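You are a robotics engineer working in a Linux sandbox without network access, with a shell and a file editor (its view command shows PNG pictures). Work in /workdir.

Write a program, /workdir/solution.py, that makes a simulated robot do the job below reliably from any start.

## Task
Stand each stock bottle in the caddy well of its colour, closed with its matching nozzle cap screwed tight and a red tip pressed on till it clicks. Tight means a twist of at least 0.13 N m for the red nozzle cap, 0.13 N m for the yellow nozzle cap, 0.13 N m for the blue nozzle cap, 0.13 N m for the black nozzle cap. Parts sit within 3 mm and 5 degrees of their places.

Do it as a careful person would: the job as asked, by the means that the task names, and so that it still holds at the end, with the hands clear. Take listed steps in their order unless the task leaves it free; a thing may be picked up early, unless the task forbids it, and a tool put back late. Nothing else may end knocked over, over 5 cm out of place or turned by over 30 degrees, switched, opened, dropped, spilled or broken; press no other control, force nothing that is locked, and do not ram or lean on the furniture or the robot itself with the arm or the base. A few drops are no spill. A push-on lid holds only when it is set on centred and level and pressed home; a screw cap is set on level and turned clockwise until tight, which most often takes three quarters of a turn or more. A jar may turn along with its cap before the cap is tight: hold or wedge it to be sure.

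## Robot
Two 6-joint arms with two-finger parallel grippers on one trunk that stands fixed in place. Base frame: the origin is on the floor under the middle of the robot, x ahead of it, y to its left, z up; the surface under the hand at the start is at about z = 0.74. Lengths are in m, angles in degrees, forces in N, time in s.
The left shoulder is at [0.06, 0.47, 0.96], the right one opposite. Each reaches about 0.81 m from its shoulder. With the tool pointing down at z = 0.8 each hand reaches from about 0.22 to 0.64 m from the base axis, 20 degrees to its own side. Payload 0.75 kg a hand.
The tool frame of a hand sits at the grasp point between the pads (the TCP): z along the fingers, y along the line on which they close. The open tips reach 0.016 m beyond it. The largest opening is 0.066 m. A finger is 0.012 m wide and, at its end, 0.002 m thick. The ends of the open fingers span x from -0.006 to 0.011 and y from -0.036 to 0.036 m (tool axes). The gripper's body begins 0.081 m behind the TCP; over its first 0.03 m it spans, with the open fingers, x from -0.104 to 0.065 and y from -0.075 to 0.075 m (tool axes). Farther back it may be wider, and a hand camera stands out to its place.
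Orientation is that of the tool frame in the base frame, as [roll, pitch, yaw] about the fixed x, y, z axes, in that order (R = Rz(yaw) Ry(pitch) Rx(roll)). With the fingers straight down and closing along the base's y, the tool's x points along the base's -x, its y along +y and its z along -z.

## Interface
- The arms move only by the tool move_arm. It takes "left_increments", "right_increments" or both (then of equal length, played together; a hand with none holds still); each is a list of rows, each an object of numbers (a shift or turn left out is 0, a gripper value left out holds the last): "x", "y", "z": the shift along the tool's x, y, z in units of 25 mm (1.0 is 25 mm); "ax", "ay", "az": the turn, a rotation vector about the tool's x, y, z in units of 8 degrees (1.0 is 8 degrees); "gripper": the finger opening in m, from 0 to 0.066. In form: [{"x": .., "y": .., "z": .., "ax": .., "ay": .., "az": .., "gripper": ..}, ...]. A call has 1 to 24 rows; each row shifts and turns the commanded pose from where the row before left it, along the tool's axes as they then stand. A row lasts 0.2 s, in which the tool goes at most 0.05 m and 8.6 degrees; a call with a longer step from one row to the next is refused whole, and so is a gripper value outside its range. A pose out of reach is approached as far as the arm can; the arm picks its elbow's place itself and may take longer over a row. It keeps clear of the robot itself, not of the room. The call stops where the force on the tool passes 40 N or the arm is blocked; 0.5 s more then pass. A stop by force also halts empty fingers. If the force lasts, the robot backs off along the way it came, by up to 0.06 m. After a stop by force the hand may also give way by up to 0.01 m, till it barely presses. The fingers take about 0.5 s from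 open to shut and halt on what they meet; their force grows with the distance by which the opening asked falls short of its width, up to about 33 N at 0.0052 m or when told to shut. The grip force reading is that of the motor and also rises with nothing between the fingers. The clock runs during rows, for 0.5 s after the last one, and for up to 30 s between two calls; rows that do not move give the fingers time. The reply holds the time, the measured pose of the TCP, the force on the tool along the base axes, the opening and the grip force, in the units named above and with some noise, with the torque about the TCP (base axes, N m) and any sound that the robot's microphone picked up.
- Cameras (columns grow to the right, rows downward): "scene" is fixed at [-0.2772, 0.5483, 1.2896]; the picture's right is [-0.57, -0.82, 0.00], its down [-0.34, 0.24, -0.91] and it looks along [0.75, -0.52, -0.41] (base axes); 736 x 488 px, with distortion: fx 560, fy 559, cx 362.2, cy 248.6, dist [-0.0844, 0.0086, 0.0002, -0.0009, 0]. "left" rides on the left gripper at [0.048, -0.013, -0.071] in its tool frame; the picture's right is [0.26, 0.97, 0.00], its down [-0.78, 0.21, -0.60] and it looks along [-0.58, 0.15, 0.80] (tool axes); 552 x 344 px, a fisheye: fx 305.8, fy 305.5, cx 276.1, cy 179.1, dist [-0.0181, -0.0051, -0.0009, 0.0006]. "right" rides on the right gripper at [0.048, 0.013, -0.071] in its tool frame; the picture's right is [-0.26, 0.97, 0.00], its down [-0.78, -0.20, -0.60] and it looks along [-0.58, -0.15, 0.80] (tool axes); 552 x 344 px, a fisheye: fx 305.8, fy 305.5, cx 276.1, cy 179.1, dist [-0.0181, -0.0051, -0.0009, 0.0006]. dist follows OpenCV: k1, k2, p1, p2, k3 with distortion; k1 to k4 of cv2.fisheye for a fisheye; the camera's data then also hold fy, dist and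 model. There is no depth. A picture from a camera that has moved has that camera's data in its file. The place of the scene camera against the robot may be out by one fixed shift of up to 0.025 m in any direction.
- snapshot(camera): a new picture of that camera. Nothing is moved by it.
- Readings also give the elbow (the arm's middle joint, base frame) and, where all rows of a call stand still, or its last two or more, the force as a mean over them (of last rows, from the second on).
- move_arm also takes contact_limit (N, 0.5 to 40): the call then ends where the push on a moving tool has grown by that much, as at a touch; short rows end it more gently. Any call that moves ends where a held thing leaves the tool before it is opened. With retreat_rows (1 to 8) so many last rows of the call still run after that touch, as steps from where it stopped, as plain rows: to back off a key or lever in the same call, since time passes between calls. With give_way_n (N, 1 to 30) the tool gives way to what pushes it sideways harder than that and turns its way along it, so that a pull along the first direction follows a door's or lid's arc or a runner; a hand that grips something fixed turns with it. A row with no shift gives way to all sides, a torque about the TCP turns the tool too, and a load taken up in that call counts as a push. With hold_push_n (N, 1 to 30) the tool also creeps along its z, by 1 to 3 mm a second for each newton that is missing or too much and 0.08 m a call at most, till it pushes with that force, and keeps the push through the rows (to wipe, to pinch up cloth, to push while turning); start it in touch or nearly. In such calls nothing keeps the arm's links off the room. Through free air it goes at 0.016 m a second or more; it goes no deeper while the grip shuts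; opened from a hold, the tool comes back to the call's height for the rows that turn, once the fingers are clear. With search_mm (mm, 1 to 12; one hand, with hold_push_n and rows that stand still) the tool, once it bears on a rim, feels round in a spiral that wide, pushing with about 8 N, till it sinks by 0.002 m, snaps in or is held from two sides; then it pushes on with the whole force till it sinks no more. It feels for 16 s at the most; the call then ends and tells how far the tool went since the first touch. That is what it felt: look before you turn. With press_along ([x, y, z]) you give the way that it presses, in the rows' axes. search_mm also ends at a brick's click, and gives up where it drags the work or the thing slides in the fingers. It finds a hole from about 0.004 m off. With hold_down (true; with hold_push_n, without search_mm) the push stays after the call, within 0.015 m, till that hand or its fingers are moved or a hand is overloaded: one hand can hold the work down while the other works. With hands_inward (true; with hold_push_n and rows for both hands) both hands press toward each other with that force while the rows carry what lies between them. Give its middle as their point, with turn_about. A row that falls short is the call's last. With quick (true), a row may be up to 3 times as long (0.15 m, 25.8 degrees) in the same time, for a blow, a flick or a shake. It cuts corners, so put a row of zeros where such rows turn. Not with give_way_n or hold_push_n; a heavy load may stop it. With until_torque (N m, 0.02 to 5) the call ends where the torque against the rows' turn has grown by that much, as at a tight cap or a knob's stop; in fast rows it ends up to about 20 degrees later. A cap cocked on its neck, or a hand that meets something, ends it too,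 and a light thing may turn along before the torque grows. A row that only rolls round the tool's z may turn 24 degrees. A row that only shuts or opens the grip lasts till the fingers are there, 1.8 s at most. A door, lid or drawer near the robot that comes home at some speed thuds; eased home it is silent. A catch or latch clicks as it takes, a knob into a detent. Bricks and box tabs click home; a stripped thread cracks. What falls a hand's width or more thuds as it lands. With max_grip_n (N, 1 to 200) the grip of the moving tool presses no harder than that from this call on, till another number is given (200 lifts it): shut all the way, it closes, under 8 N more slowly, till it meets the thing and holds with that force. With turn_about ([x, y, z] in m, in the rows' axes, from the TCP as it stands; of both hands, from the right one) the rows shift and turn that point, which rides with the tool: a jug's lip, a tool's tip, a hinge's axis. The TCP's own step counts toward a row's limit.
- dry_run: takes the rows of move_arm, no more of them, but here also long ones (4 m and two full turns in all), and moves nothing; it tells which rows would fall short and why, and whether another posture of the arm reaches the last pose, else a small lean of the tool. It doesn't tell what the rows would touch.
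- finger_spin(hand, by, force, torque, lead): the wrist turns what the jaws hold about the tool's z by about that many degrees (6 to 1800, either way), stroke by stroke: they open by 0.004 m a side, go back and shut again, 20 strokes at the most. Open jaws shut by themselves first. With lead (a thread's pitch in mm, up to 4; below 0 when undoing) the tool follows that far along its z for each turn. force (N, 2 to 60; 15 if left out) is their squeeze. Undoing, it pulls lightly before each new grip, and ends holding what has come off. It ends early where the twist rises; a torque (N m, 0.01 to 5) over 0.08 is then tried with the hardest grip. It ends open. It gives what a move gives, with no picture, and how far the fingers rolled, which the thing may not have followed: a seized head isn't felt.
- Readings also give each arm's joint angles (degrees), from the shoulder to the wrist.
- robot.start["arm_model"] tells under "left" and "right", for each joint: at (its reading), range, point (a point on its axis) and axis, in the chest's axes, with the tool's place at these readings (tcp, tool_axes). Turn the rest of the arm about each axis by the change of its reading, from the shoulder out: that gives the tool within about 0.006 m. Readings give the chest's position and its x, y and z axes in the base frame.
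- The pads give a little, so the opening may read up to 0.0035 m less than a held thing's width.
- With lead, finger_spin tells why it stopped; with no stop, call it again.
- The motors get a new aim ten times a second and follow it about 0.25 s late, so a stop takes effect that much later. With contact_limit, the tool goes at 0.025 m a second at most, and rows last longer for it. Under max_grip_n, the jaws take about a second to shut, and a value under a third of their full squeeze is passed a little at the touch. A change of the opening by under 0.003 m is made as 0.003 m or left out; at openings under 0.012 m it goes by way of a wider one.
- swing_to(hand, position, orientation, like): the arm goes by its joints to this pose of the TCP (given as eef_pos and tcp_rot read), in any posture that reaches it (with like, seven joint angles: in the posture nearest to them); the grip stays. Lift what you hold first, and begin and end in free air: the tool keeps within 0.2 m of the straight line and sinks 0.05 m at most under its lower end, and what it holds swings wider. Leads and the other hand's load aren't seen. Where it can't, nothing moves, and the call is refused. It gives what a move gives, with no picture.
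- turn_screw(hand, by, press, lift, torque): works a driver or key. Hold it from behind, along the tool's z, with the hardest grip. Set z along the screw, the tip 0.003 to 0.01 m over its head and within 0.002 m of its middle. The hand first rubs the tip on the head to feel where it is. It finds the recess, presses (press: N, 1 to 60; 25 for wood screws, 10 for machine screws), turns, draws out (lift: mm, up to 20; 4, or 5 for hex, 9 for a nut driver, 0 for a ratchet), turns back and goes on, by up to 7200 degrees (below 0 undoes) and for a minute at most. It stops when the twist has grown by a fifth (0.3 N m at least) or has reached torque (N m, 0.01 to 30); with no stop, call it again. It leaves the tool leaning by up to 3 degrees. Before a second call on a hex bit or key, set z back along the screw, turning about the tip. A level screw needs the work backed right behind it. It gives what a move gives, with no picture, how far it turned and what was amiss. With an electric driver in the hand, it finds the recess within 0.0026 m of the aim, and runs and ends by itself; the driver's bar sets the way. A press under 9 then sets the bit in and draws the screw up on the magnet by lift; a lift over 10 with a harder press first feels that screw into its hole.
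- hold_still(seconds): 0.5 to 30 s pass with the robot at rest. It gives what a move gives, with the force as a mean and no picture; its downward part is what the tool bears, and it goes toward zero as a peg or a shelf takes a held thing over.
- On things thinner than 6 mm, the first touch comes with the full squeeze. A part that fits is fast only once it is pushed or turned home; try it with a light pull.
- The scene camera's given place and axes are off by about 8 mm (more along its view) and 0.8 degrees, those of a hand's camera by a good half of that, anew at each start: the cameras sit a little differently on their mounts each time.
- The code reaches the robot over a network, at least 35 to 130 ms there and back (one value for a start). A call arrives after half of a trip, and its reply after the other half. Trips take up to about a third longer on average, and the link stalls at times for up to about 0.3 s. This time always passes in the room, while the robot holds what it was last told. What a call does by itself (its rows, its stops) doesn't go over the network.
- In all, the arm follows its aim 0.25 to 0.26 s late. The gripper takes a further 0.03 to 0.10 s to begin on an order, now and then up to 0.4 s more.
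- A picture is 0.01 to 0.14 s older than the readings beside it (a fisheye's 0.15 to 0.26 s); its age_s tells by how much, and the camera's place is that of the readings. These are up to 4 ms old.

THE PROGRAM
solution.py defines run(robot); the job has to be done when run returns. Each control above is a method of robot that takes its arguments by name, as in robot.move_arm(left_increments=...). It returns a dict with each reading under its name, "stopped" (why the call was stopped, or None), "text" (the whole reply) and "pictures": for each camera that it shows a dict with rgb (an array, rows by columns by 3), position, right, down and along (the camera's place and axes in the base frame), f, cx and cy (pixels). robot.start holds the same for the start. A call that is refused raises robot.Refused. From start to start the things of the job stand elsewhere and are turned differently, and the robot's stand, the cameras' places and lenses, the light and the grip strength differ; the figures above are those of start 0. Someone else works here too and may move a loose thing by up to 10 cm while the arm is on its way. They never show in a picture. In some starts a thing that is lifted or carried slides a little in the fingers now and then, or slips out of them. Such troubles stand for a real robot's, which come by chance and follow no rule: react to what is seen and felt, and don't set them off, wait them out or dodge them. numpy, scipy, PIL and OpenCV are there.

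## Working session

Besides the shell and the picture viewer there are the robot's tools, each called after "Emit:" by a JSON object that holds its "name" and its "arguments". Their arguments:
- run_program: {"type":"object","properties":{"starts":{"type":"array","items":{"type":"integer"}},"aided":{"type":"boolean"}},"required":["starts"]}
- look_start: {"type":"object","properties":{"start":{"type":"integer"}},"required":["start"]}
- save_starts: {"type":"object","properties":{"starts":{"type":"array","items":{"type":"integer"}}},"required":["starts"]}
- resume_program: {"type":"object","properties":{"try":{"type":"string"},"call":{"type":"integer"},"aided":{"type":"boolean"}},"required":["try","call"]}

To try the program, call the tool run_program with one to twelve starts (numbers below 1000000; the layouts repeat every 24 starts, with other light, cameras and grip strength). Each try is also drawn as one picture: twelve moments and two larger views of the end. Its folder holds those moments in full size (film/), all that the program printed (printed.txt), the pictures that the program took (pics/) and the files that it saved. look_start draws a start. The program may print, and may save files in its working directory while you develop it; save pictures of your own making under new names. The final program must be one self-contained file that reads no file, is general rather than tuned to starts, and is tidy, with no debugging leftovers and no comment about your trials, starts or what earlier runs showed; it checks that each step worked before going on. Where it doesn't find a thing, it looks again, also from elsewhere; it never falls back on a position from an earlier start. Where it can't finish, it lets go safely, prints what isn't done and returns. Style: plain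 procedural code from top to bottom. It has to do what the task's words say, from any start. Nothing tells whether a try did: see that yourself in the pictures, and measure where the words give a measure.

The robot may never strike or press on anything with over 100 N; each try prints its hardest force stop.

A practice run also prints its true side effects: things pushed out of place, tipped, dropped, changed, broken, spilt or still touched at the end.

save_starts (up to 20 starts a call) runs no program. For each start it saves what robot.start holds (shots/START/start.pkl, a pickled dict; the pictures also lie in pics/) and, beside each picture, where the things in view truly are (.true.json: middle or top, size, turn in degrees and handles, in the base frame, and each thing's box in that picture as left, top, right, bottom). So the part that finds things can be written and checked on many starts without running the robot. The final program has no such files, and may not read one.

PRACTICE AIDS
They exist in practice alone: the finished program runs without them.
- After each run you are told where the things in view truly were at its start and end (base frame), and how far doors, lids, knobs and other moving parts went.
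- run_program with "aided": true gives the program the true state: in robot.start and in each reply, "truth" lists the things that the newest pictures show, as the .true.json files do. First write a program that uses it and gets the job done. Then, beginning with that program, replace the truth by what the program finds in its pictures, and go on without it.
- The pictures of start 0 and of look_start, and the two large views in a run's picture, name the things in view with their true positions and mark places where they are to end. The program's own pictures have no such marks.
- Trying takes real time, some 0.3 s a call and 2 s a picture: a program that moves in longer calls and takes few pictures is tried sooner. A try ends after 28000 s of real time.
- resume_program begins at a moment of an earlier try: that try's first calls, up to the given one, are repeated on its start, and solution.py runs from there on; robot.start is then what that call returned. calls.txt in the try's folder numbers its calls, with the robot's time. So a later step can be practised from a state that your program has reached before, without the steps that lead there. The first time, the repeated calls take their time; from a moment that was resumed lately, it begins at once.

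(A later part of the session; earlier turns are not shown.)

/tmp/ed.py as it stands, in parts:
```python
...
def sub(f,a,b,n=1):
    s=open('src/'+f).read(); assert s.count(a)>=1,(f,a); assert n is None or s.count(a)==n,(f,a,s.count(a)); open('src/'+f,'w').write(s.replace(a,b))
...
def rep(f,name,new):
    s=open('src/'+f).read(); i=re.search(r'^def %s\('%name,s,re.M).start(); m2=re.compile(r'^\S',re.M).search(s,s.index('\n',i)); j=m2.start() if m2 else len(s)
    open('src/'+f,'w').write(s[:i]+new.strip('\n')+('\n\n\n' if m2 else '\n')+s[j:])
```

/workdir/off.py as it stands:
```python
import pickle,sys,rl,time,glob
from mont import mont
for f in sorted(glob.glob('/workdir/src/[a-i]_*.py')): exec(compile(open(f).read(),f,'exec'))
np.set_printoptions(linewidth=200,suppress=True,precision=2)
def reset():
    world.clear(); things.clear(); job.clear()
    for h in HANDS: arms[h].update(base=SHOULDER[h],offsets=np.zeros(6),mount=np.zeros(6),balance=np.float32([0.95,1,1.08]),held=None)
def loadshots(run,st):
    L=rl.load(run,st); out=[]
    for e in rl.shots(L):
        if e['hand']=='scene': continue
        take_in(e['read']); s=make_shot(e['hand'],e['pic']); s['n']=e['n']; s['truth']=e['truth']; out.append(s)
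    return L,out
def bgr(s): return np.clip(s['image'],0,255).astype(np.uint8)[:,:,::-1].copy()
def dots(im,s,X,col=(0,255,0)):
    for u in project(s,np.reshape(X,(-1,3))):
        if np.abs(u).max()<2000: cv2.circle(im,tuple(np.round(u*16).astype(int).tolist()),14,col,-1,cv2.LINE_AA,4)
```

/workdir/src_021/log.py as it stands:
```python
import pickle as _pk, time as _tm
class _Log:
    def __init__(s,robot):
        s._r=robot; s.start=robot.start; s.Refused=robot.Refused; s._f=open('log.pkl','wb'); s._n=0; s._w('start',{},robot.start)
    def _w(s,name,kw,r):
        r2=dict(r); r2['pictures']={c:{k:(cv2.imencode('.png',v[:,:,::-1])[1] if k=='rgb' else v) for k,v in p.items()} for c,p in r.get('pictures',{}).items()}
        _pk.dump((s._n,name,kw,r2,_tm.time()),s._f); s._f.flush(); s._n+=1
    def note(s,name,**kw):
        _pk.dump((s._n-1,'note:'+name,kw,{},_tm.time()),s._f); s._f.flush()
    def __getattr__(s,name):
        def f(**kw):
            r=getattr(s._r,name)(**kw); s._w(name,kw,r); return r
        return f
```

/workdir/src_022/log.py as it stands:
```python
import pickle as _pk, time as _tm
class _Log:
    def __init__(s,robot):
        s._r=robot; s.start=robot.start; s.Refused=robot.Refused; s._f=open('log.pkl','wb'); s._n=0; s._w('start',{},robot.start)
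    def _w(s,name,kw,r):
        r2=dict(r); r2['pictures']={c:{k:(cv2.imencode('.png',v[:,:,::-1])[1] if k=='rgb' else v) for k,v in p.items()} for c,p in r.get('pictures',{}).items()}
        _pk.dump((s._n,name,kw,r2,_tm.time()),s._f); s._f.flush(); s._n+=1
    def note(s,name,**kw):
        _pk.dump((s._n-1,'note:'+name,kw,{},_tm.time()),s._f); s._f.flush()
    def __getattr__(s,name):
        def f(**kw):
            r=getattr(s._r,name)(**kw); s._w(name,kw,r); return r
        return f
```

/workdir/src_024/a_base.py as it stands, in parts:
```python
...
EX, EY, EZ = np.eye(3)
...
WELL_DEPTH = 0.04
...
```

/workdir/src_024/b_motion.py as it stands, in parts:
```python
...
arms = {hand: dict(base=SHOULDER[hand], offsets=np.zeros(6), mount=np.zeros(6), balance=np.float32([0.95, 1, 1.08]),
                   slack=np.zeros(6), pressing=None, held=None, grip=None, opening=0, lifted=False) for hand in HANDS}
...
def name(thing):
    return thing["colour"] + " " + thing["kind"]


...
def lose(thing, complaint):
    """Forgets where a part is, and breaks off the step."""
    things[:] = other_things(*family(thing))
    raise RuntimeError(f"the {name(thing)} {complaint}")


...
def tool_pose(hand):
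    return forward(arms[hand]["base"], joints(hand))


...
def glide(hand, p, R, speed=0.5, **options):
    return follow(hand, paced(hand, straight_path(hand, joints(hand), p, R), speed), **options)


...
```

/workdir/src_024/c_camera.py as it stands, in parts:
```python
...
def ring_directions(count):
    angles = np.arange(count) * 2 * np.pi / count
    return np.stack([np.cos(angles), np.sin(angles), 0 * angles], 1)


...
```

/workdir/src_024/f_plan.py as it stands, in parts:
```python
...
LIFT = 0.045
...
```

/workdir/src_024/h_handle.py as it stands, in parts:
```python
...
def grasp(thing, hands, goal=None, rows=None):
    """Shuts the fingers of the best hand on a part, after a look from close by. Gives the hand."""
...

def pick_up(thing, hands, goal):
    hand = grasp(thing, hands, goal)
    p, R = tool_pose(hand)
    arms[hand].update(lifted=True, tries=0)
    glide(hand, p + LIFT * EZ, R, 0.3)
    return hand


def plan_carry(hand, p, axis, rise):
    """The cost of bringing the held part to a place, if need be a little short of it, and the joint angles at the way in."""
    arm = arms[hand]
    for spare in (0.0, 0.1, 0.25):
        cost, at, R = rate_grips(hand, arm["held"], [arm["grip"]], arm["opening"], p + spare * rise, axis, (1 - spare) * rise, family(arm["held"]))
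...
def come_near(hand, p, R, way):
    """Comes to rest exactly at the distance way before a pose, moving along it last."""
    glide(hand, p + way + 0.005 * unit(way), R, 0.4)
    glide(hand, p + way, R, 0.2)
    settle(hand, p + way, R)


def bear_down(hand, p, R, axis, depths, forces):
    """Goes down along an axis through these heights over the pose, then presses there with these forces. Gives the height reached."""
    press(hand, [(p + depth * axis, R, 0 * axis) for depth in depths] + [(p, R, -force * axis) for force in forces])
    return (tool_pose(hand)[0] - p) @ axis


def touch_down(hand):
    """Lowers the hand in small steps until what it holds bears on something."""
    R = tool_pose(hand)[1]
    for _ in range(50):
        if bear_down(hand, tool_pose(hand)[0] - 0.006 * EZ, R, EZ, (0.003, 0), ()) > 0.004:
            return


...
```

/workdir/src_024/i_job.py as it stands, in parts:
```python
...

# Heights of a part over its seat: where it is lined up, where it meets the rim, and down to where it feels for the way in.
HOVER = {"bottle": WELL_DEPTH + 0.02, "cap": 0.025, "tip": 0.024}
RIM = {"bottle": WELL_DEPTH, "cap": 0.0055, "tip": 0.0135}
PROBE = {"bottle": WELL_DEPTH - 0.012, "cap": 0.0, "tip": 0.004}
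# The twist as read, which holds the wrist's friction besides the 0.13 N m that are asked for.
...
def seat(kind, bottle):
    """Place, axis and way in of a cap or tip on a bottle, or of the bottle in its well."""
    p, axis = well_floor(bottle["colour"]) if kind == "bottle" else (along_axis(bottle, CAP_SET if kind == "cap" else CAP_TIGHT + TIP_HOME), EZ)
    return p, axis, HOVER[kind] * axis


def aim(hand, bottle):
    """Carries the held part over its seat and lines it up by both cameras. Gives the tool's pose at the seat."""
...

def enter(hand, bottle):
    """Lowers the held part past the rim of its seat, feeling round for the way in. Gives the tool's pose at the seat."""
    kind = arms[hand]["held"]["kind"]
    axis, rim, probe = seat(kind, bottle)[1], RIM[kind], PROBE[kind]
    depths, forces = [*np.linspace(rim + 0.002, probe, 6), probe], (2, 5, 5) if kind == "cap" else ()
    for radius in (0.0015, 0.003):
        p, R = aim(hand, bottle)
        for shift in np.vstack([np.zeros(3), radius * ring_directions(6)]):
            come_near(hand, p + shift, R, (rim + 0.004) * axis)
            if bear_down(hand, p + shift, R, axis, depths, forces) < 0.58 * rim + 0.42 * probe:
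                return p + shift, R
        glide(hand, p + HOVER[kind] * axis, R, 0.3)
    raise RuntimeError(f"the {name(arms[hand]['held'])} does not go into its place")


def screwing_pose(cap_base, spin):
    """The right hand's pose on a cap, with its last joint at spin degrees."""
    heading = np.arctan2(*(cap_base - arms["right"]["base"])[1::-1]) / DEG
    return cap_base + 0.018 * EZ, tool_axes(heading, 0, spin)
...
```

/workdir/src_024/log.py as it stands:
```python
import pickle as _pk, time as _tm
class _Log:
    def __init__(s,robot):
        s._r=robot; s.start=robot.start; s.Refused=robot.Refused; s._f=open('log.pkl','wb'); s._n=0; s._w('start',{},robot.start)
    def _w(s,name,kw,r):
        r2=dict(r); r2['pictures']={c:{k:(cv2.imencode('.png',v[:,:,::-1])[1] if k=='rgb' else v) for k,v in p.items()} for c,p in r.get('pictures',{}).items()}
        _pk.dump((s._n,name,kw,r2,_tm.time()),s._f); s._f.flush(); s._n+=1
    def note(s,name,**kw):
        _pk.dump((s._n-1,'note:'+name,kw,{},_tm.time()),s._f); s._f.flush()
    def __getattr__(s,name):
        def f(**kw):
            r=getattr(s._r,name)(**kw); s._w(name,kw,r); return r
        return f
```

```bash
cd /workdir; cat > /tmp/e.py <<'E'
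from ed import *
sub('i_job.py','''# Heights of a part over its seat: where it is lined up, where it meets the rim, and down to where it feels for the way in.
''','''# Heights of a part over its seat: where it is lined up, where it meets the rim, under which it is past the rim, and down to which it feels.
''')
sub('i_job.py','''PROBE = {''','''PAST_RIM = {"bottle": WELL_DEPTH - 0.006, "cap": 0.0021, "tip": 0.009}
PROBE = {''')
rep('i_job.py','enter','''def enter(hand, bottle):
    """Lowers the held part past the rim of its seat; where it meets the rim, it tries the opposite side. Gives the tool's pose at the seat."""
    kind = arms[hand]["held"]["kind"]
    axis, rim, probe = seat(kind, bottle)[1], RIM[kind], PROBE[kind]
    depths, forces = [*np.linspace(rim + 0.002, probe, 6), probe], (2, 5, 5) if kind == "cap" else ()
    for radius in (0.0015, 0.003):
        p, R = aim(hand, bottle)
        shifts = [np.zeros(3), *radius * ring_directions(6)]
        for leeway in 0.0002 * np.arange(len(shifts)):
            shift = shifts.pop(0)
            come_near(hand, p + shift, R, (rim + 0.004) * axis)
            if bear_down(hand, p + shift, R, axis, depths, forces) < PAST_RIM[kind] + leeway:
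                return p + shift, R
            landed = tool_pose(hand)[0] - p
            shifts.sort(key=landed.dot)
        glide(hand, p + HOVER[kind] * axis, R, 0.3)
    raise RuntimeError(f"the {name(arms[hand]['held'])} does not go into its place")
''')
rep('h_handle.py','pick_up','''def pick_up(thing, hands, goal):
    """Takes a part and lifts it; sets it back if the fingers close further as it rises. Gives the hand."""
    hand = grasp(thing, hands, goal)
    (p, R), width = tool_pose(hand), arms[hand]["width"]
    arms[hand].update(lifted=True, tries=0)
    glide(hand, p + LIFT * EZ, R, 0.3)
    if arms[hand]["width"] < width - 0.001:
        arms[hand]["lifted"] = False
        touch_down(hand, LIFT)
        lose(thing, "is slipping out of the fingers")
    return hand
''')
rep('h_handle.py','touch_down','''def touch_down(hand, farthest):
    """Lowers the hand in small steps until what it holds bears on something."""
    R = tool_pose(hand)[1]
    for _ in range(int(farthest / 0.006)):
        if bear_down(hand, tool_pose(hand)[0] - 0.006 * EZ, R, EZ, (0.003, 0), ()) > 0.004:
            return
''')
sub('i_job.py','touch_down(hand)','touch_down(hand, 0.3)')
E
./py /tmp/e.py; cat src/a_base.py src/c_camera.py src/d_calib.py
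```

```text
import itertools

import cv2
import numpy as np
from scipy import ndimage
from scipy.spatial.transform import Rotation

DEG = np.pi / 180
EX, EY, EZ = np.eye(3)
HANDS = ("left", "right")
COLOURS = ("red", "yellow", "blue", "black")

# The arms: shoulder, upper arm, forearm, wrist to TCP.
SHOULDER = {"left": np.array([0.06, 0.47, 0.96]), "right": np.array([0.06, -0.47, 0.96])}
UPPER_ARM = np.array([0.05955, 0.0, 0.3])
FOREARM = 0.3
HAND_LENGTH = 0.1997
JOINT_LOW = np.array([-120, -100, 22, -170, -101, -170]) * DEG
JOINT_HIGH = np.array([120, 69, 160, 170, 122, 170]) * DEG
COMPLIANCE = np.array([1.33, 0.216, 0.252, 5.5, 1.55, 5.5]) * DEG
DROOP = np.array([0.0, 0.163, 0.165, 1.4, 0.65, 1.4]) * DEG
STICTION = np.array([0.2, 0.09, 0.15, 0.05, 0.06, 0.22]) * DEG
STICTION_PER_SAG = np.array([0.0, 0.52, 0.33, 0.3, 0.15, 0.0])
OPEN = 0.066
# How far off the six joint readings, the shoulder's place and the shift and turn of the camera's mount may be.
ERROR_SPREAD = np.r_[np.array([0.8, 0.5, 0.5, 2.5, 1.5, 2.5]) * DEG, [0.002] * 3, 0.003, 0.003, 0.005, [0.4 * DEG] * 3]

# Cross sections of a finger: along the tool's x, outward from the gap, along the tool's z.
FINGER_END = np.array([[8.3, 0, 15.7], [8.3, 1.65, 15.7], [-1.6, 1.65, 15.7], [-1.6, 0, 15.7]]) / 1000
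FINGER_ROOT = np.array([[22, 5.5, -40], [19.2, 26.7, -40], [-12.5, 26.7, -40], [-21.5, 5.5, -40]]) / 1000
FINGER_HEEL = np.array([[33, 6, -52], [31, 42, -52], [-26, 42, -80], [-30, 6, -70], [30, 42, -68]]) / 1000

TABLE_Z = 0.74
BOARD_HALF = np.array([0.32, 0.1])
BOARD_Z = 0.749
CADDY_HALF = np.array([0.152, 0.044])
CADDY_HEIGHT = 0.048
WELL_RADIUS = 0.0265
WELL_DEPTH = 0.04
WELLS = np.array([[k * 0.075, 0.008, 0.0] for k in (-1.5, -0.5, 0.5, 1.5)])
MARK_OFFSET = np.array([0.0, -0.04, 0.0])

# The parts are solids of revolution: height and radius along the outline, and the height of the coloured part.
PROFILE = {"bottle": np.array([[0, 0], [0, 22], [3.5, 25.2], [118, 25.3], [140, 25.3], [145.5, 21.5], [149, 15.4], [162, 15], [162, 0]]) / 1000,
           "cap": np.array([[0, 0], [0, 18.2], [1, 19.1], [13, 19.1], [15, 16.6], [15, 6.3], [20, 6], [20, 3.8], [33.5, 2], [33.5, 0]]) / 1000,
           "tip": np.array([[0, 0], [0, 7], [1, 7], [2.5, 6.1], [16.5, 5.7], [19, 4.2], [20, 2.5], [20, 0]]) / 1000}
RADIUS = {"bottle": 0.0254, "cap": 0.0188, "tip": 0.0062}
BODY = {"bottle": 0.118, "cap": 0.015, "tip": 0.02}
# Heights on a bottle: of its cap when set on and when tight, and of the tip over the cap's lower edge.
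CAP_SET, CAP_TIGHT, TIP_HOME = 0.1565, 0.152, 0.02
PITCH = 0.0037


# ---------------------------------------------------------------- geometry

def unit(v):
    v = np.asarray(v, float)
    return v / (np.linalg.norm(v, axis=-1, keepdims=True) + 1e-12)


def norm(v):
    return np.linalg.norm(v, axis=-1)


def wrap(a):
    return (a + np.pi) % (2 * np.pi) - np.pi


def turn(vector):
    return Rotation.from_rotvec(vector).as_matrix()


def turn_vector(R):
    return Rotation.from_matrix(R).as_rotvec()


def about(axis, angle):
    """Rotation matrices about axis 0, 1 or 2, for one angle or an array of them."""
    angle = np.asarray(angle, float)
    i, j = (axis + 1) % 3, (axis + 2) % 3
    R = np.zeros(angle.shape + (3, 3))
    R[..., axis, axis] = 1
    R[..., i, i] = R[..., j, j] = np.cos(angle)
    R[..., j, i] = np.sin(angle)
    R[..., i, j] = -R[..., j, i]
    return R


def turn_onto(a, b):
    """The least rotation that takes direction a to direction b."""
    axis = np.cross(a, b)
    if norm(axis) < 1e-9:
        axis = np.cross(a, EX if abs(a[0]) < 0.9 else EY) * 1e-9
    return turn(unit(axis * 1e6) * np.arctan2(norm(axis), np.dot(a, b)))


def angle_between(a, b):
    return np.arccos(np.clip(np.sum(unit(a) * unit(b), -1), -1, 1))


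def tool_axes(heading, lean, spin):
    """Tool pointing down, then leant towards the heading and spun about itself (degrees)."""
    return about(2, np.multiply(heading, DEG)) @ about(1, np.pi - np.multiply(lean, DEG)) @ about(2, np.multiply(spin, DEG))


# ---------------------------------------------------------------- kinematics

def chain(base, q):
    """Elbow, wrist, TCP, tool axes and the six joint axes for joint angles q (any leading shape)."""
    q = np.asarray(q, float)
    waist = about(2, q[..., 0])
    upper = waist @ about(1, q[..., 1])
    fore = upper @ about(1, q[..., 2])
    rolled = fore @ about(2, q[..., 3])
    R = rolled @ about(1, q[..., 4]) @ about(2, q[..., 5])
    elbow = base + upper @ UPPER_ARM
    wrist = elbow + fore[..., 2] * FOREARM
    axes = np.stack([waist[..., 2], waist[..., 1], waist[..., 1], fore[..., 2], rolled[..., 1], R[..., 2]], -2)
    return elbow, wrist, wrist + R[..., 2] * HAND_LENGTH, R, axes


def forward(base, q):
    return chain(base, q)[2:4]


def inverse(base, p, R, near=None):
    """Joint angles for a tool pose, NaN out of reach; the wrist posture nearest to near, else the plain one."""
    w = p - R[..., 2] * HAND_LENGTH - base
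    length, offset = norm(UPPER_ARM), np.arctan2(UPPER_ARM[0], UPPER_ARM[2])
    c = (norm(w) ** 2 - length ** 2 - FOREARM ** 2) / (2 * length * FOREARM)
    bend = np.arccos(np.where(np.abs(c) < 1, c, np.nan))
    rise = np.arctan2(norm(w[..., :2]), w[..., 2]) - np.arctan2(FOREARM * np.sin(bend), length + FOREARM * np.cos(bend))
    waist = np.arctan2(w[..., 1], w[..., 0])
    M = np.swapaxes(about(2, waist) @ about(1, rise + bend), -1, -2) @ R
    roll = np.arctan2(M[..., 1, 2], M[..., 0, 2])
    pitch = np.arccos(np.clip(M[..., 2, 2], -1, 1))
    total = np.arctan2(M[..., 1, 0] - M[..., 0, 1], M[..., 0, 0] + M[..., 1, 1])
    a = np.stack([waist, rise - offset, bend + offset, roll, pitch, wrap(total - roll)], -1)
    b = np.stack([waist, rise - offset, bend + offset, wrap(roll + np.pi), -pitch, wrap(total - roll + np.pi)], -1)
    if near is None:
        first = np.abs(a[..., 3]) <= np.pi / 2
    else:
        first = np.abs(a - near).sum(-1) <= np.abs(b - near).sum(-1)
    return np.where(first[..., None], a, b)


def joint_twists(base, q, origin):
    """How the point origin moves and turns with each joint: a 6 by 6 matrix, a column a joint."""
    elbow, wrist, _, _, axes = chain(base, q)
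    points = np.array([base, base, elbow, wrist, wrist, wrist])
    return np.hstack([np.cross(axes, origin - points), axes]).T


def sag(q):
    """By how much each joint gives under the arm's own weight."""
    elbow, wrist, tcp, R, axes = chain(np.zeros(3), q)
    masses = [(1, 0.79, 0.68 * elbow), (2, 0.32, elbow + 0.35 * (wrist - elbow)),
              (3, 0.53, elbow + 0.87 * (wrist - elbow)), (5, 0.6, tcp + R @ [-0.008, 0, -0.11])]
    points = [np.zeros(3), np.zeros(3), elbow, wrist, wrist, wrist]
    return DROOP * [sum(axes[j] @ np.cross(at - points[j], -9.81 * kg * EZ) for last, kg, at in masses if j <= last)
                         for j in range(6)]


def stiction(q):
    """By how much each joint trails its aim before it moves."""
    return STICTION + STICTION_PER_SAG * np.abs(sag(q))


def joint_signs(hand):
    return np.array([-1, 1, 1, -1, 1, -1] if hand == "left" else [1] * 6)


def read_pose(reply, hand):
    return np.array(reply[hand + "_eef_pos"], float), Rotation.from_euler("xyz", reply[hand + "_tcp_rot"], degrees=True).as_matrix()


def read_joints(reply, hand):
    """The joint angles that belong to the pose as read, which has more digits than the angles have."""
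    coarse = np.array(reply[hand + "_joint angles"])[[0, 1, 3, 4, 5, 6]] * joint_signs(hand) * DEG
    p, R = read_pose(reply, hand)
    q = coarse.copy()
    for _ in range(2):
        at, axes = forward(SHOULDER[hand], q)
        J = joint_twists(SHOULDER[hand], q, at) * np.array([5, 5, 5, 1, 1, 1])[:, None]
        miss = np.r_[(p - at) * 5, turn_vector(R @ axes.T)]
        q += np.linalg.solve(J.T @ J + 0.02 * np.eye(6), J.T @ miss + 0.02 * (coarse - q))
    return q


def other_hand(hand):
    return HANDS[1 - HANDS.index(hand)]


# ---------------------------------------------------------------- pictures

def take_shot(hand):
    wait(0.5)
    return make_shot(hand, job["robot"].snapshot(camera=hand)["pictures"][hand])


def make_shot(hand, picture):
    p, R = forward(SHOULDER[hand], arms[hand]["read"])
    axes = np.array([picture["right"], picture["down"], picture["along"]], float).T
    shot = dict(hand=hand, reads={side: arms[side]["read"] for side in HANDS}, widths={side: arms[side]["width"] for side in HANDS},
                given=((picture["position"] - p) @ R, R.T @ axes), dist=np.array(picture["dist"], float),
                focus=np.array([picture["f"], picture["fy"]]), middle=np.array([picture["cx"], picture["cy"]]),
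                image=cv2.GaussianBlur(np.asarray(picture["rgb"], np.float32), (0, 0), 0.7))
    place_camera(shot)
    return shot


def mount(shot):
    """The shot as seen from the tool's frame."""
    arm = arms[shot["hand"]]
    return dict(shot, at=shot["given"][0] + arm["mount"][:3], axes=turn(arm["mount"][3:]) @ shot["given"][1])


def place_camera(shot):
    arm, local = arms[shot["hand"]], mount(shot)
    p, R = shot["tool"] = forward(arm["base"], shot["reads"][shot["hand"]] + arm["offsets"])
    shot["at"], shot["axes"] = p + R @ local["at"], R @ local["axes"]


def project(shot, points):
    seen = (points - shot["at"]) @ shot["axes"]
    off = np.hypot(seen[..., 0], seen[..., 1]) + 1e-12
    angle = np.arctan2(off, seen[..., 2])
    square, k = np.minimum(angle, 1.4) ** 2, shot["dist"]
    bent = angle * (1 + square * (k[0] + square * (k[1] + square * (k[2] + square * k[3]))))
    return shot["middle"] + shot["focus"] * seen[..., :2] * (bent / off)[..., None]


def pixel_slopes(shot, points):
    """Pixels of the points, and how they move with the points."""
    pixels = project(shot, points + np.vstack([np.zeros(3), np.eye(3) * 1e-4])[:, None])
    return pixels[0], np.moveaxis(pixels[1:] - pixels[0], 0, -1) * 1e4


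def sample(image, pixels):
    """The image at the pixels, zero outside it."""
    count = pixels.size // 2
    flat = np.zeros((count // 256 + 1, 256, 2), np.float32)
    flat.reshape(-1, 2)[:count] = pixels.reshape(-1, 2)
    values = cv2.remap(image, flat, None, cv2.INTER_LINEAR)
    return values.reshape((-1,) + image.shape[2:])[:count].reshape(pixels.shape[:-1] + image.shape[2:])


def blot(mask, shot, corners, margin=2):
    """Takes the convex body with these corners out of the mask."""
    points = (corners[:, None] + np.linspace(0, 1, 7)[:, None, None, None] * (corners - corners[:, None])).reshape(-1, 3) \
        if len(corners) <= 16 else corners
    points = points[unit(points - shot["at"]) @ shot["axes"][:, 2] > 0.1]
    if len(points) > 2:
        hull = cv2.convexHull(np.round(project(shot, points)).astype(np.int32))
        cv2.fillConvexPoly(mask, hull, 0)
        cv2.polylines(mask, [hull], True, 0, 2 * margin + 1)


def finger_points(points, side, width):
    return points * [1, side, 1] + [0, side * width / 2 + 0.0003, 0]


def finger_pieces(width, sides=(1, -1)):
    """The corners of convex pieces that make up the fingers, in the tool's frame."""
    slices = [FINGER_END + share * (FINGER_ROOT - FINGER_END) for share in np.linspace(0, 1, 5)] + [FINGER_HEEL]
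    return [finger_points(np.vstack(pair), side, width) for side in sides for pair in zip(slices, slices[1:])]


def clear_view(shot):
    """A mask of the pixels that neither the own fingers nor the other arm cover."""
    mask, other = np.ones(shot["image"].shape[:2], np.float32), other_hand(shot["hand"])
    for corners in finger_pieces(shot["widths"][shot["hand"]]):
        blot(mask, mount(shot), corners, 3)
    q = shot["reads"][other] + arms[other]["offsets"]
    p, R = forward(arms[other]["base"], q)
    facing = unit(shot["at"] - p) @ R[:, 1] * (shot["widths"][other] < 0.02)
    for corners in finger_pieces(shot["widths"][other], [side for side in (1, -1) if side * facing > -0.4]):
        blot(mask, shot, p + corners @ R.T, 2)
    centres, radii = arm_balls(other, q, shot["widths"][other])
    distance = norm(centres - shot["at"])
    drawn = ((centres - shot["at"]) @ shot["axes"][:, 2] > 0.2 * distance) & (radii > FINGER_BALLS[:-2, 3].max())
    for (u, v), size in zip(project(shot, centres[drawn]), ((radii + 0.006) / distance)[drawn]):
        cv2.circle(mask, (int(u), int(v)), int(1.15 * size * shot["focus"][0]), 0, -1)
    return mask


def ramp(value, low, high):
    return np.clip((value - low) / (high - low), 0, 1).astype(np.float32)


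def colour_maps(shot):
    """For each colour, how much each pixel looks like it."""
    image = shot["image"] * arms[shot["hand"]]["balance"] + 6
    red, green, blue = np.moveaxis(image, 2, 0) / image.max(2)
    light = image.max(2) / np.percentile(image.max(2)[shot["clear"] > 0], 75)
    redness, yellowness = np.maximum(red - green, 0), green - blue
    return dict(red=ramp(redness - 1.5 * np.abs(yellowness), 0.08, 0.4),
                yellow=ramp(yellowness - 0.6 * redness, 0.17, 0.3),
                blue=ramp(-yellowness - redness, 0.08, 0.3),
                black=ramp(np.log(light), np.log(0.7), np.log(0.24)) * ramp(np.abs(yellowness), 0.22, 0.12) * ramp(redness, 0.4, 0.25),
                wood=np.maximum(ramp(red - blue, 0.08, 0.16) * ramp(redness, 0.55, 0.45), ramp(shot["image"][..., 1], 225, 245)),
                light=light)


def prepare(shot):
    place_camera(shot)
    shot["clear"] = clear_view(shot)
    shot["maps"] = colour_maps(shot)
    return shot


def line_points(a, b, spacing):
    count = max(2, int(norm(b - a) / spacing))
    return a + (np.arange(count)[:, None] + 0.5) / count * (b - a), np.tile(unit(b - a), (count, 1))


def ring_directions(count):
    angles = np.arange(count) * 2 * np.pi / count
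    return np.stack([np.cos(angles), np.sin(angles), 0 * angles], 1)


def edge_misses(shot, points, along, outward, reach, origin, inside, clear=None, lenient=0.0, depth=0.0):
    """Seeks the edge across each outline point, up to reach pixels off.

    The map inside is to fall across the edge, or from depth pixels within it; lenient is the weight of an edge where it does not.
    Gives how the misses change as the outline shifts and turns about origin, the misses and their weights;
    a point that is hidden has the weight -1.
    """
    pixels, slopes = pixel_slopes(shot, points)
    tangent = unit(np.einsum("nij,nj->ni", slopes, along))
    normal = tangent[:, ::-1] * [-1, 1]
    across = np.einsum("ni,nij->nj", normal, slopes)
    sign = np.where(np.sum(across * outward, 1) < 0, -1, 1)[:, None]
    normal, across = normal * sign, across * sign
    steps = np.arange(-reach - 2, reach + 2.01, 0.5)
    probes = pixels[:, None] + normal[:, None] * steps[:, None]
    profile = sample(shot["image"], probes + np.array([-1.2, 0, 1.2])[:, None, None, None] * tangent[:, None]).mean(0)
    strength = norm(profile[:, 2:] - profile[:, :-2])[:, 2:-2]
    free = sample(shot["clear"] if clear is None else clear, probes) > 0.99
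    free = free[:, :-6] & free[:, 6:] & free[:, 3:-3]
    values, deeper = sample(inside, probes), sample(inside, probes - depth * normal[:, None])
    fits = np.maximum(ramp(values[:, :-6] - values[:, 6:], 0.0, 0.15), 0.8 * ramp(deeper[:, :-6] - values[:, 6:], 0.0, 0.15))
    fits = np.maximum(fits, np.reshape(lenient, (-1, 1)))
    steps = steps[3:-3]
    merit = np.sqrt(strength) * fits * free * np.exp(-0.5 * (steps / reach) ** 2)
    merit[:, 1:-1] *= (strength[:, 1:-1] >= strength[:, 2:]) & (strength[:, 1:-1] >= strength[:, :-2])
    best, index = merit[:, 1:-1].argmax(1) + 1, np.arange(len(points))
    before, peak, after = (strength[index, best + k] for k in (-1, 0, 1))
    miss = steps[best] + 0.25 * np.clip((before - after) / (before - 2 * peak + after - 1e-9), -2, 2)
    weight = ramp(peak, 2, 8) * fits[index, best] * (merit[index, best] > 0)
    return np.hstack([across, np.cross(points - origin, across)]), miss, np.where(free[:, len(steps) // 2], weight, -1)


def robust_step(J, miss, weight, spread, wanted, reach):
    """The change that best removes the misses, drawn toward wanted within spread; stray misses count little."""
    change = np.zeros(J.shape[1])
    for k in range(6):
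        scale = max(0.6, reach * 0.7 * 0.65 ** k)
        weights = 0.3 * np.maximum(weight, 0) / (1 + ((miss - J @ change) / scale) ** 2) ** 2 / min(scale, 1.5) ** 2
        change = np.linalg.solve(J.T @ (J * weights[:, None]) + np.diag(spread ** -2.0), J.T @ (miss * weights) + wanted / spread ** 2)
    return change


# ---------------------------------------------------------------- the fixtures, and the arms' own errors

def box_corners(pose, low, high):
    return pose[0] + np.array(list(itertools.product(*zip(low, high)))) @ pose[1].T


def caddy_corners():
    return box_corners(world["caddy"], [*-CADDY_HALF, -CADDY_HEIGHT], [*CADDY_HALF, 0])


def rectangle_outline(half):
    """Points, tangents and outward directions round a rectangle."""
    corners = np.array([[i * half[0], j * half[1], 0] for i, j in ((1, -1), (1, 1), (-1, 1), (-1, -1), (1, -1))])
    points, along = map(np.vstack, zip(*[line_points(a, b, 0.01) for a, b in zip(corners, corners[1:])]))
    return points, along, np.cross(along, EZ)


def caddy_misses(shot, reach, origin, clear=None):
    p, R = world["caddy"]
    outward = np.tile(ring_directions(28), (4, 1))
    rims = np.repeat(WELLS, 28, 0) + WELL_RADIUS * outward, np.cross(EZ, outward), outward
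    points, along, outward = (np.vstack(pair) @ R.T for pair in zip(rims, rectangle_outline(CADDY_HALF)))
    lenient = np.arange(len(points)) >= 4 * 28
    return edge_misses(shot, p + points, along, outward, reach, origin, -shot["maps"]["light"], clear, lenient)


def board_misses(shot, reach, origin):
    p, R = world["board"]
    points, along, outward = (part @ R.T for part in rectangle_outline(BOARD_HALF))
    clear = shot["clear"].copy()
    blot(clear, shot, caddy_corners(), 4)
    J, miss, weight = edge_misses(shot, p + points, along, outward, reach, origin, -shot["maps"]["light"], clear)
    return J, miss, weight * (np.sum((p + points - shot["at"]) * outward, 1) > 0)


def finger_misses(shot, reach):
    """The outline of the open fingers in a shot, against the shift and turn of the camera's mount."""
    local, parts = mount(shot), []
    for side in (1, -1):
        end, root = (finger_points(corners, side, shot["widths"][shot["hand"]]) for corners in (FINGER_END, FINGER_ROOT))
        for a, b, out in ((end[1], root[1], EX), (end[3], root[3], -EX), (end[0], end[3], EZ)):
            points, along = line_points(a, a + 0.85 * (b - a), 0.002)
            parts.append((points, along, np.tile(out, (len(points), 1))))
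    clear = np.ones(shot["image"].shape[:2], np.float32)
    J, miss, weight = edge_misses(local, *map(np.vstack, zip(*parts)), reach, local["at"], -shot["image"].max(2) / 255, clear)
    return -J, miss, weight


def fingers_shot(shots):
    """The brightest of several shots for each pixel, which leaves only the fingers dark."""
    shot = dict(shots[0], image=np.max([shot["image"] for shot in shots], 0))
    arm = arms[shot["hand"]]
    for reach in (30, 24, 16, 10, 6, 3):
        arm["mount"] += robust_step(*finger_misses(shot, reach), ERROR_SPREAD[9:] * [1, 1, 1, 0.01, 0.01, 0.01], -arm["mount"], reach)
    return shot


def find_wells(shot, height):
    """Places where a dark round hole shows in wood at this height."""
    step = 0.002
    grid = np.stack(np.meshgrid(np.arange(0.24, 0.74, step), np.arange(-0.42, 0.36, step), [height], indexing="ij"), -1)[:, :, 0]
    pixels = project(shot, grid)
    light = cv2.GaussianBlur(np.log(sample(shot["maps"]["light"], pixels) + 0.05), (0, 0), 1)
    wood = sample(shot["maps"]["wood"] * shot["clear"], pixels) > 0.5
    score = np.zeros(light.shape, np.float32)
    for direction in ring_directions(16)[:, :2]:
        outer, inner = (tuple(-np.round(direction * radius / step).astype(int)) for radius in (0.032, 0.021))
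        rise = np.roll(light, outer, (0, 1)) - np.roll(light, inner, (0, 1))
        score += np.clip(rise / 0.25, -1, 1) * np.roll(wood, outer, (0, 1)) * np.roll(wood, inner, (0, 1)) / 16
    score = cv2.GaussianBlur(score, (0, 0), 2)
    return grid[(score == cv2.dilate(score, np.ones((25, 25)))) & (score > 0.55)]


def sight_caddy(shot):
    """The caddy as one shot shows it, told by its holes and colour marks: merit, pose, and which well is seen where."""
    holes = find_wells(shot, BOARD_Z + CADDY_HEIGHT)
    if len(holes) == 0:
        return 0, None, []
    R = about(2, np.arange(0, 360, 3) * DEG)
    p = holes[:, None, None] - np.einsum("aij,kj->kai", R, WELLS)

    def shown(name, places):
        pixels = project(shot, p[..., None, :] + np.einsum("aij,kj->aki", R, places))
        return (2 * sample(shot["maps"][name], pixels) - 1) * sample(shot["clear"], pixels)

    wells = p[..., None, :] + np.einsum("aij,kj->aki", R, WELLS)
    gaps = norm(wells[..., None, :] - holes)
    merit = ramp(gaps.min(-1), 0.016, 0.004).sum(-1) + 0.3 * shown("wood", WELLS).sum(-1)
    for k in (0, 2):
        marks = WELLS[k] + MARK_OFFSET + np.array([[x, y, 0] for x in (-0.008, 0.008) for y in (-0.003, 0, 0.003)])
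        merit = merit + shown(COLOURS[k], marks).max(-1)
    best = np.unravel_index(merit.argmax(), merit.shape)
    seen = [(k, project(shot, holes[gap.argmin()])) for k, gap in enumerate(gaps[best]) if gap.min() < 0.014]
    return merit[best], (p[best], R[best[2]]), seen


def table_grid(step, height):
    return np.stack(np.meshgrid(np.arange(0.18, 0.86, step), np.arange(-0.62, 0.62, step), [height], indexing="ij"), -1)[:, :, 0]


def find_board(shots):
    """The grey board is where the wood of the table ends all round."""
    step = 0.004
    grid, votes, counts = table_grid(step, BOARD_Z - 0.001), 0, 0.5
    for shot in shots:
        clear, pixels = shot["clear"].copy(), project(shot, grid)
        blot(clear, shot, caddy_corners())
        votes = votes + sample((2 * shot["maps"]["wood"] - 1) * clear, pixels)
        counts = counts + sample(clear, pixels)
    offsets = np.stack(np.meshgrid(*[np.arange(-90, 91) * step] * 2, indexing="ij"), -1)
    found = []
    for yaw in np.arange(-110, -69, 2) * DEG:
        beyond = (np.abs(offsets @ about(2, yaw)[:2, :2]) - BOARD_HALF).max(-1)
        score = cv2.filter2D(np.float32(votes / counts), -1, np.float32(np.sign(beyond) * (np.abs(beyond) < 0.025)), borderType=cv2.BORDER_CONSTANT)
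        found.append((score.max(), grid.reshape(-1, 3)[score.argmax()], about(2, yaw)))
    return max(found, key=lambda entry: entry[0])[1:]


def camera_twists(shot, origin):
    """How the camera shifts and turns about origin with each of its arm's 15 errors."""
    arm, R = arms[shot["hand"]], shot["tool"][1]
    twists = np.zeros((6, 15))
    twists[:, :6] = joint_twists(arm["base"], shot["reads"][shot["hand"]] + arm["offsets"], origin)
    twists[:3, 6:9], twists[:3, 9:12] = np.eye(3), R
    twists[:3, 12:], twists[3:, 12:] = np.cross(R.T, origin - shot["at"]).T, R
    return twists


def shifted(pose, change, origin):
    R = turn(change[3:])
    return origin + R @ (pose[0] - origin) + change[:3], R @ pose[1]


def adjust(shots, sightings, fingers, reach):
    """One step that fits the errors of both arms and the poses of caddy and board to what the shots show."""
    origin, blocks = world["caddy"][0], []

    def add(hand, arm_part, miss, weight, column=0, own=0):
        J = np.zeros((len(miss), 42))
        J[:, column:column + 6] = own
        J[:, 15 * HANDS.index(hand):][:, :15] = arm_part
        blocks.append((J, miss, weight))

    for shot, column, (J, miss, weight) in sightings(origin):
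        add(shot["hand"], -J @ camera_twists(shot, origin), miss, weight, column, J)
    for shot in fingers:
        J, miss, weight = finger_misses(shot, 3)
        add(shot["hand"], np.hstack([np.zeros((len(J), 9)), J]), miss, weight)
    errors = [np.r_[arms[hand]["offsets"], arms[hand]["base"] - SHOULDER[hand], arms[hand]["mount"]] for hand in HANDS]
    level = np.r_[0, 0, BOARD_Z + CADDY_HEIGHT - origin[2], np.cross(world["caddy"][1][:, 2], EZ)]
    spread = np.r_[ERROR_SPREAD, ERROR_SPREAD, 0.05, 0.05, 0.003, 0.05, 0.05, 0.1, 0.05, 0.05, 1e-6, 1e-6, 1e-6, 0.1]
    change = robust_step(*map(np.concatenate, zip(*blocks)), spread, np.r_[-errors[0], -errors[1], level, np.zeros(6)], reach)
    for hand, error in zip(HANDS, errors + change[:30].reshape(2, 15)):
        arms[hand].update(offsets=error[:6], base=SHOULDER[hand] + error[6:9], mount=error[9:])
    world["caddy"] = shifted(world["caddy"], change[30:36], origin)
    if "board" in world:
        world["board"] = shifted(world["board"], change[36:], origin)
    for shot in shots:
        place_camera(shot)


def well_misses(shot, seen, origin):
    p, R = world["caddy"]
    points = p + WELLS[[k for k, _ in seen]] @ R.T
    pixels, slopes = pixel_slopes(shot, points)
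    J = np.concatenate([slopes, np.cross((points - origin)[:, None], slopes)], -1)
    return J.reshape(-1, 6), (np.array([pixel for _, pixel in seen]) - pixels).ravel(), np.ones(2 * len(seen))


def balance_colours(shots):
    """Sets each camera's gains so that the board looks grey."""
    p, R = world["board"]
    points = p + (np.random.default_rng(0).uniform(-0.9, 0.9, (400, 3)) * [*BOARD_HALF, 0]) @ R.T
    for hand in HANDS:
        seen = []
        for shot in shots:
            clear, pixels = shot["clear"].copy(), project(shot, points)
            blot(clear, shot, caddy_corners())
            if shot["hand"] == hand:
                seen.append(sample(shot["image"], pixels)[sample(clear, pixels) > 0.99])
        seen = np.vstack(seen) + 1
        arms[hand]["balance"] = np.float32(1 / np.median(seen / seen[:, 1:2], 0))


def calibrate(shots):
    """Finds caddy and board, and from them the errors of the arms' readings. Tells whether the shots then agree."""
    fingers = [fingers_shot([shot for shot in shots if shot["hand"] == hand]) for hand in HANDS]
    sighted = [(shot, *sight_caddy(prepare(shot))) for shot in shots]
    sighted = [entry for entry in sighted if entry[1] > 2.4]
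    if min(sum(entry[0]["hand"] == hand for entry in sighted) for hand in HANDS) < 2:
        return False
    world["caddy"] = max(sighted, key=lambda entry: entry[1])[2]
    for reach in (60, 30, 12, 5):
        adjust(shots, lambda origin: [(shot, 30, well_misses(shot, seen, origin)) for shot, _, _, seen in sighted], fingers, reach)
    world["board"] = find_board(shots)
    balance_colours(shots)
    world["board"] = find_board([prepare(shot) for shot in shots])
    for reach in (10, 8, 6, 4, 3, 2, 2):
        adjust(shots, lambda origin: [(shot, column, misses(shot, reach, origin)) for shot in shots
                                      for column, misses in ((30, caddy_misses), (36, board_misses))], fingers, reach)
    agreement = []
    for hand in HANDS:
        _, miss, weight = map(np.concatenate, zip(*[caddy_misses(shot, 3, shot["at"]) for shot in shots if shot["hand"] == hand]))
        agreement.append(np.mean(np.abs(miss[weight > 0.5]) < 1.2))
    return min(agreement) > 0.75
```

```bash
cd /workdir && cat mk.sh && ./mk.sh && python3 -m py_compile solution.py && wc -l src/*.py && diff -r src src_024 | head -150
```

```text
#!/bin/bash
# ./mk.sh [extra files]: development build
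cd /workdir; cat src/[a-i]_*.py src/log.py exp/dbg.py "$@" > solution.py; python3 -c "import ast;ast.parse(open('solution.py').read())"
   191 src/a_base.py
   223 src/b_motion.py
   170 src/c_camera.py
   207 src/d_calib.py
   259 src/e_things.py
   292 src/f_plan.py
   278 src/g_look.py
   193 src/h_handle.py
   371 src/i_job.py
    44 src/kin0.py
    13 src/log.py
   160 src/old_a_base.py
  2401 total
diff -r src/h_handle.py src_024/h_handle.py
60d59
<     """Takes a part and lifts it; sets it back if the fingers close further as it rises. Gives the hand."""
62c61
<     (p, R), width = tool_pose(hand), arms[hand]["width"]
---
>     p, R = tool_pose(hand)
65,68d63
<     if arms[hand]["width"] < width - 0.001:
<         arms[hand]["lifted"] = False
<         touch_down(hand, LIFT)
<         lose(thing, "is slipping out of the fingers")
117c112
< def touch_down(hand, farthest):
---
> def touch_down(hand):
120c115
<     for _ in range(int(farthest / 0.006)):
---
>     for _ in range(50):
diff -r src/i_job.py src_024/i_job.py
5c5
< # Heights of a part over its seat: where it is lined up, where it meets the rim, under which it is past the rim, and down to which it feels.
---
> # Heights of a part over its seat: where it is lined up, where it meets the rim, and down to where it feels for the way in.
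8d7
< PAST_RIM = {"bottle": WELL_DEPTH - 0.006, "cap": 0.0021, "tip": 0.009}
37c36
<     """Lowers the held part past the rim of its seat; where it meets the rim, it tries the opposite side. Gives the tool's pose at the seat."""
---
>     """Lowers the held part past the rim of its seat, feeling round for the way in. Gives the tool's pose at the seat."""
43,45c42
<         shifts = [np.zeros(3), *radius * ring_directions(6)]
<         for leeway in 0.0002 * np.arange(len(shifts)):
<             shift = shifts.pop(0)
---
>         for shift in np.vstack([np.zeros(3), radius * ring_directions(6)]):
47c44
<             if bear_down(hand, p + shift, R, axis, depths, forces) < PAST_RIM[kind] + leeway:
---
>             if bear_down(hand, p + shift, R, axis, depths, forces) < 0.58 * rim + 0.42 * probe:
49,50d45
<             landed = tool_pose(hand)[0] - p
<             shifts.sort(key=landed.dot)
312c307
<                 touch_down(hand, 0.3)
---
>                 touch_down(hand)
```

```bash
cd /workdir && time ./py t20.py 53 2>&1 | tail -30
```

```text
53 L5 done 4 sim 960 cpu 54 {'plan_grasp': 43, 'plan_station': 17, 'find_way': 7, 'looks': 56, 'plan_view': 3} 
    blub:L130/-20=0 @315,-49 c:R8/0=2 blub:L90/-85=1 t:L11/85=8 blub:R130/-20=0 
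    redb:L130/-20=0 @315,-49 c:R8/0=2 redb:L90/-85=1 t:L11/-75=3 redb:L130/-20=0 
    blab:L130/-20=0 @315,-49 c:R8/0=2 blab:L90/-85=1 t:R11/-66=4 blab:R130/-20=0 
    yelb:L130/-20=0 @315,-79 c:R8/0=2 yelb:L90/-85=1 t:L11/85=8 yelb:L130/20=2
real	0m54.291s
user	0m53.379s
sys	0m0.887s
```

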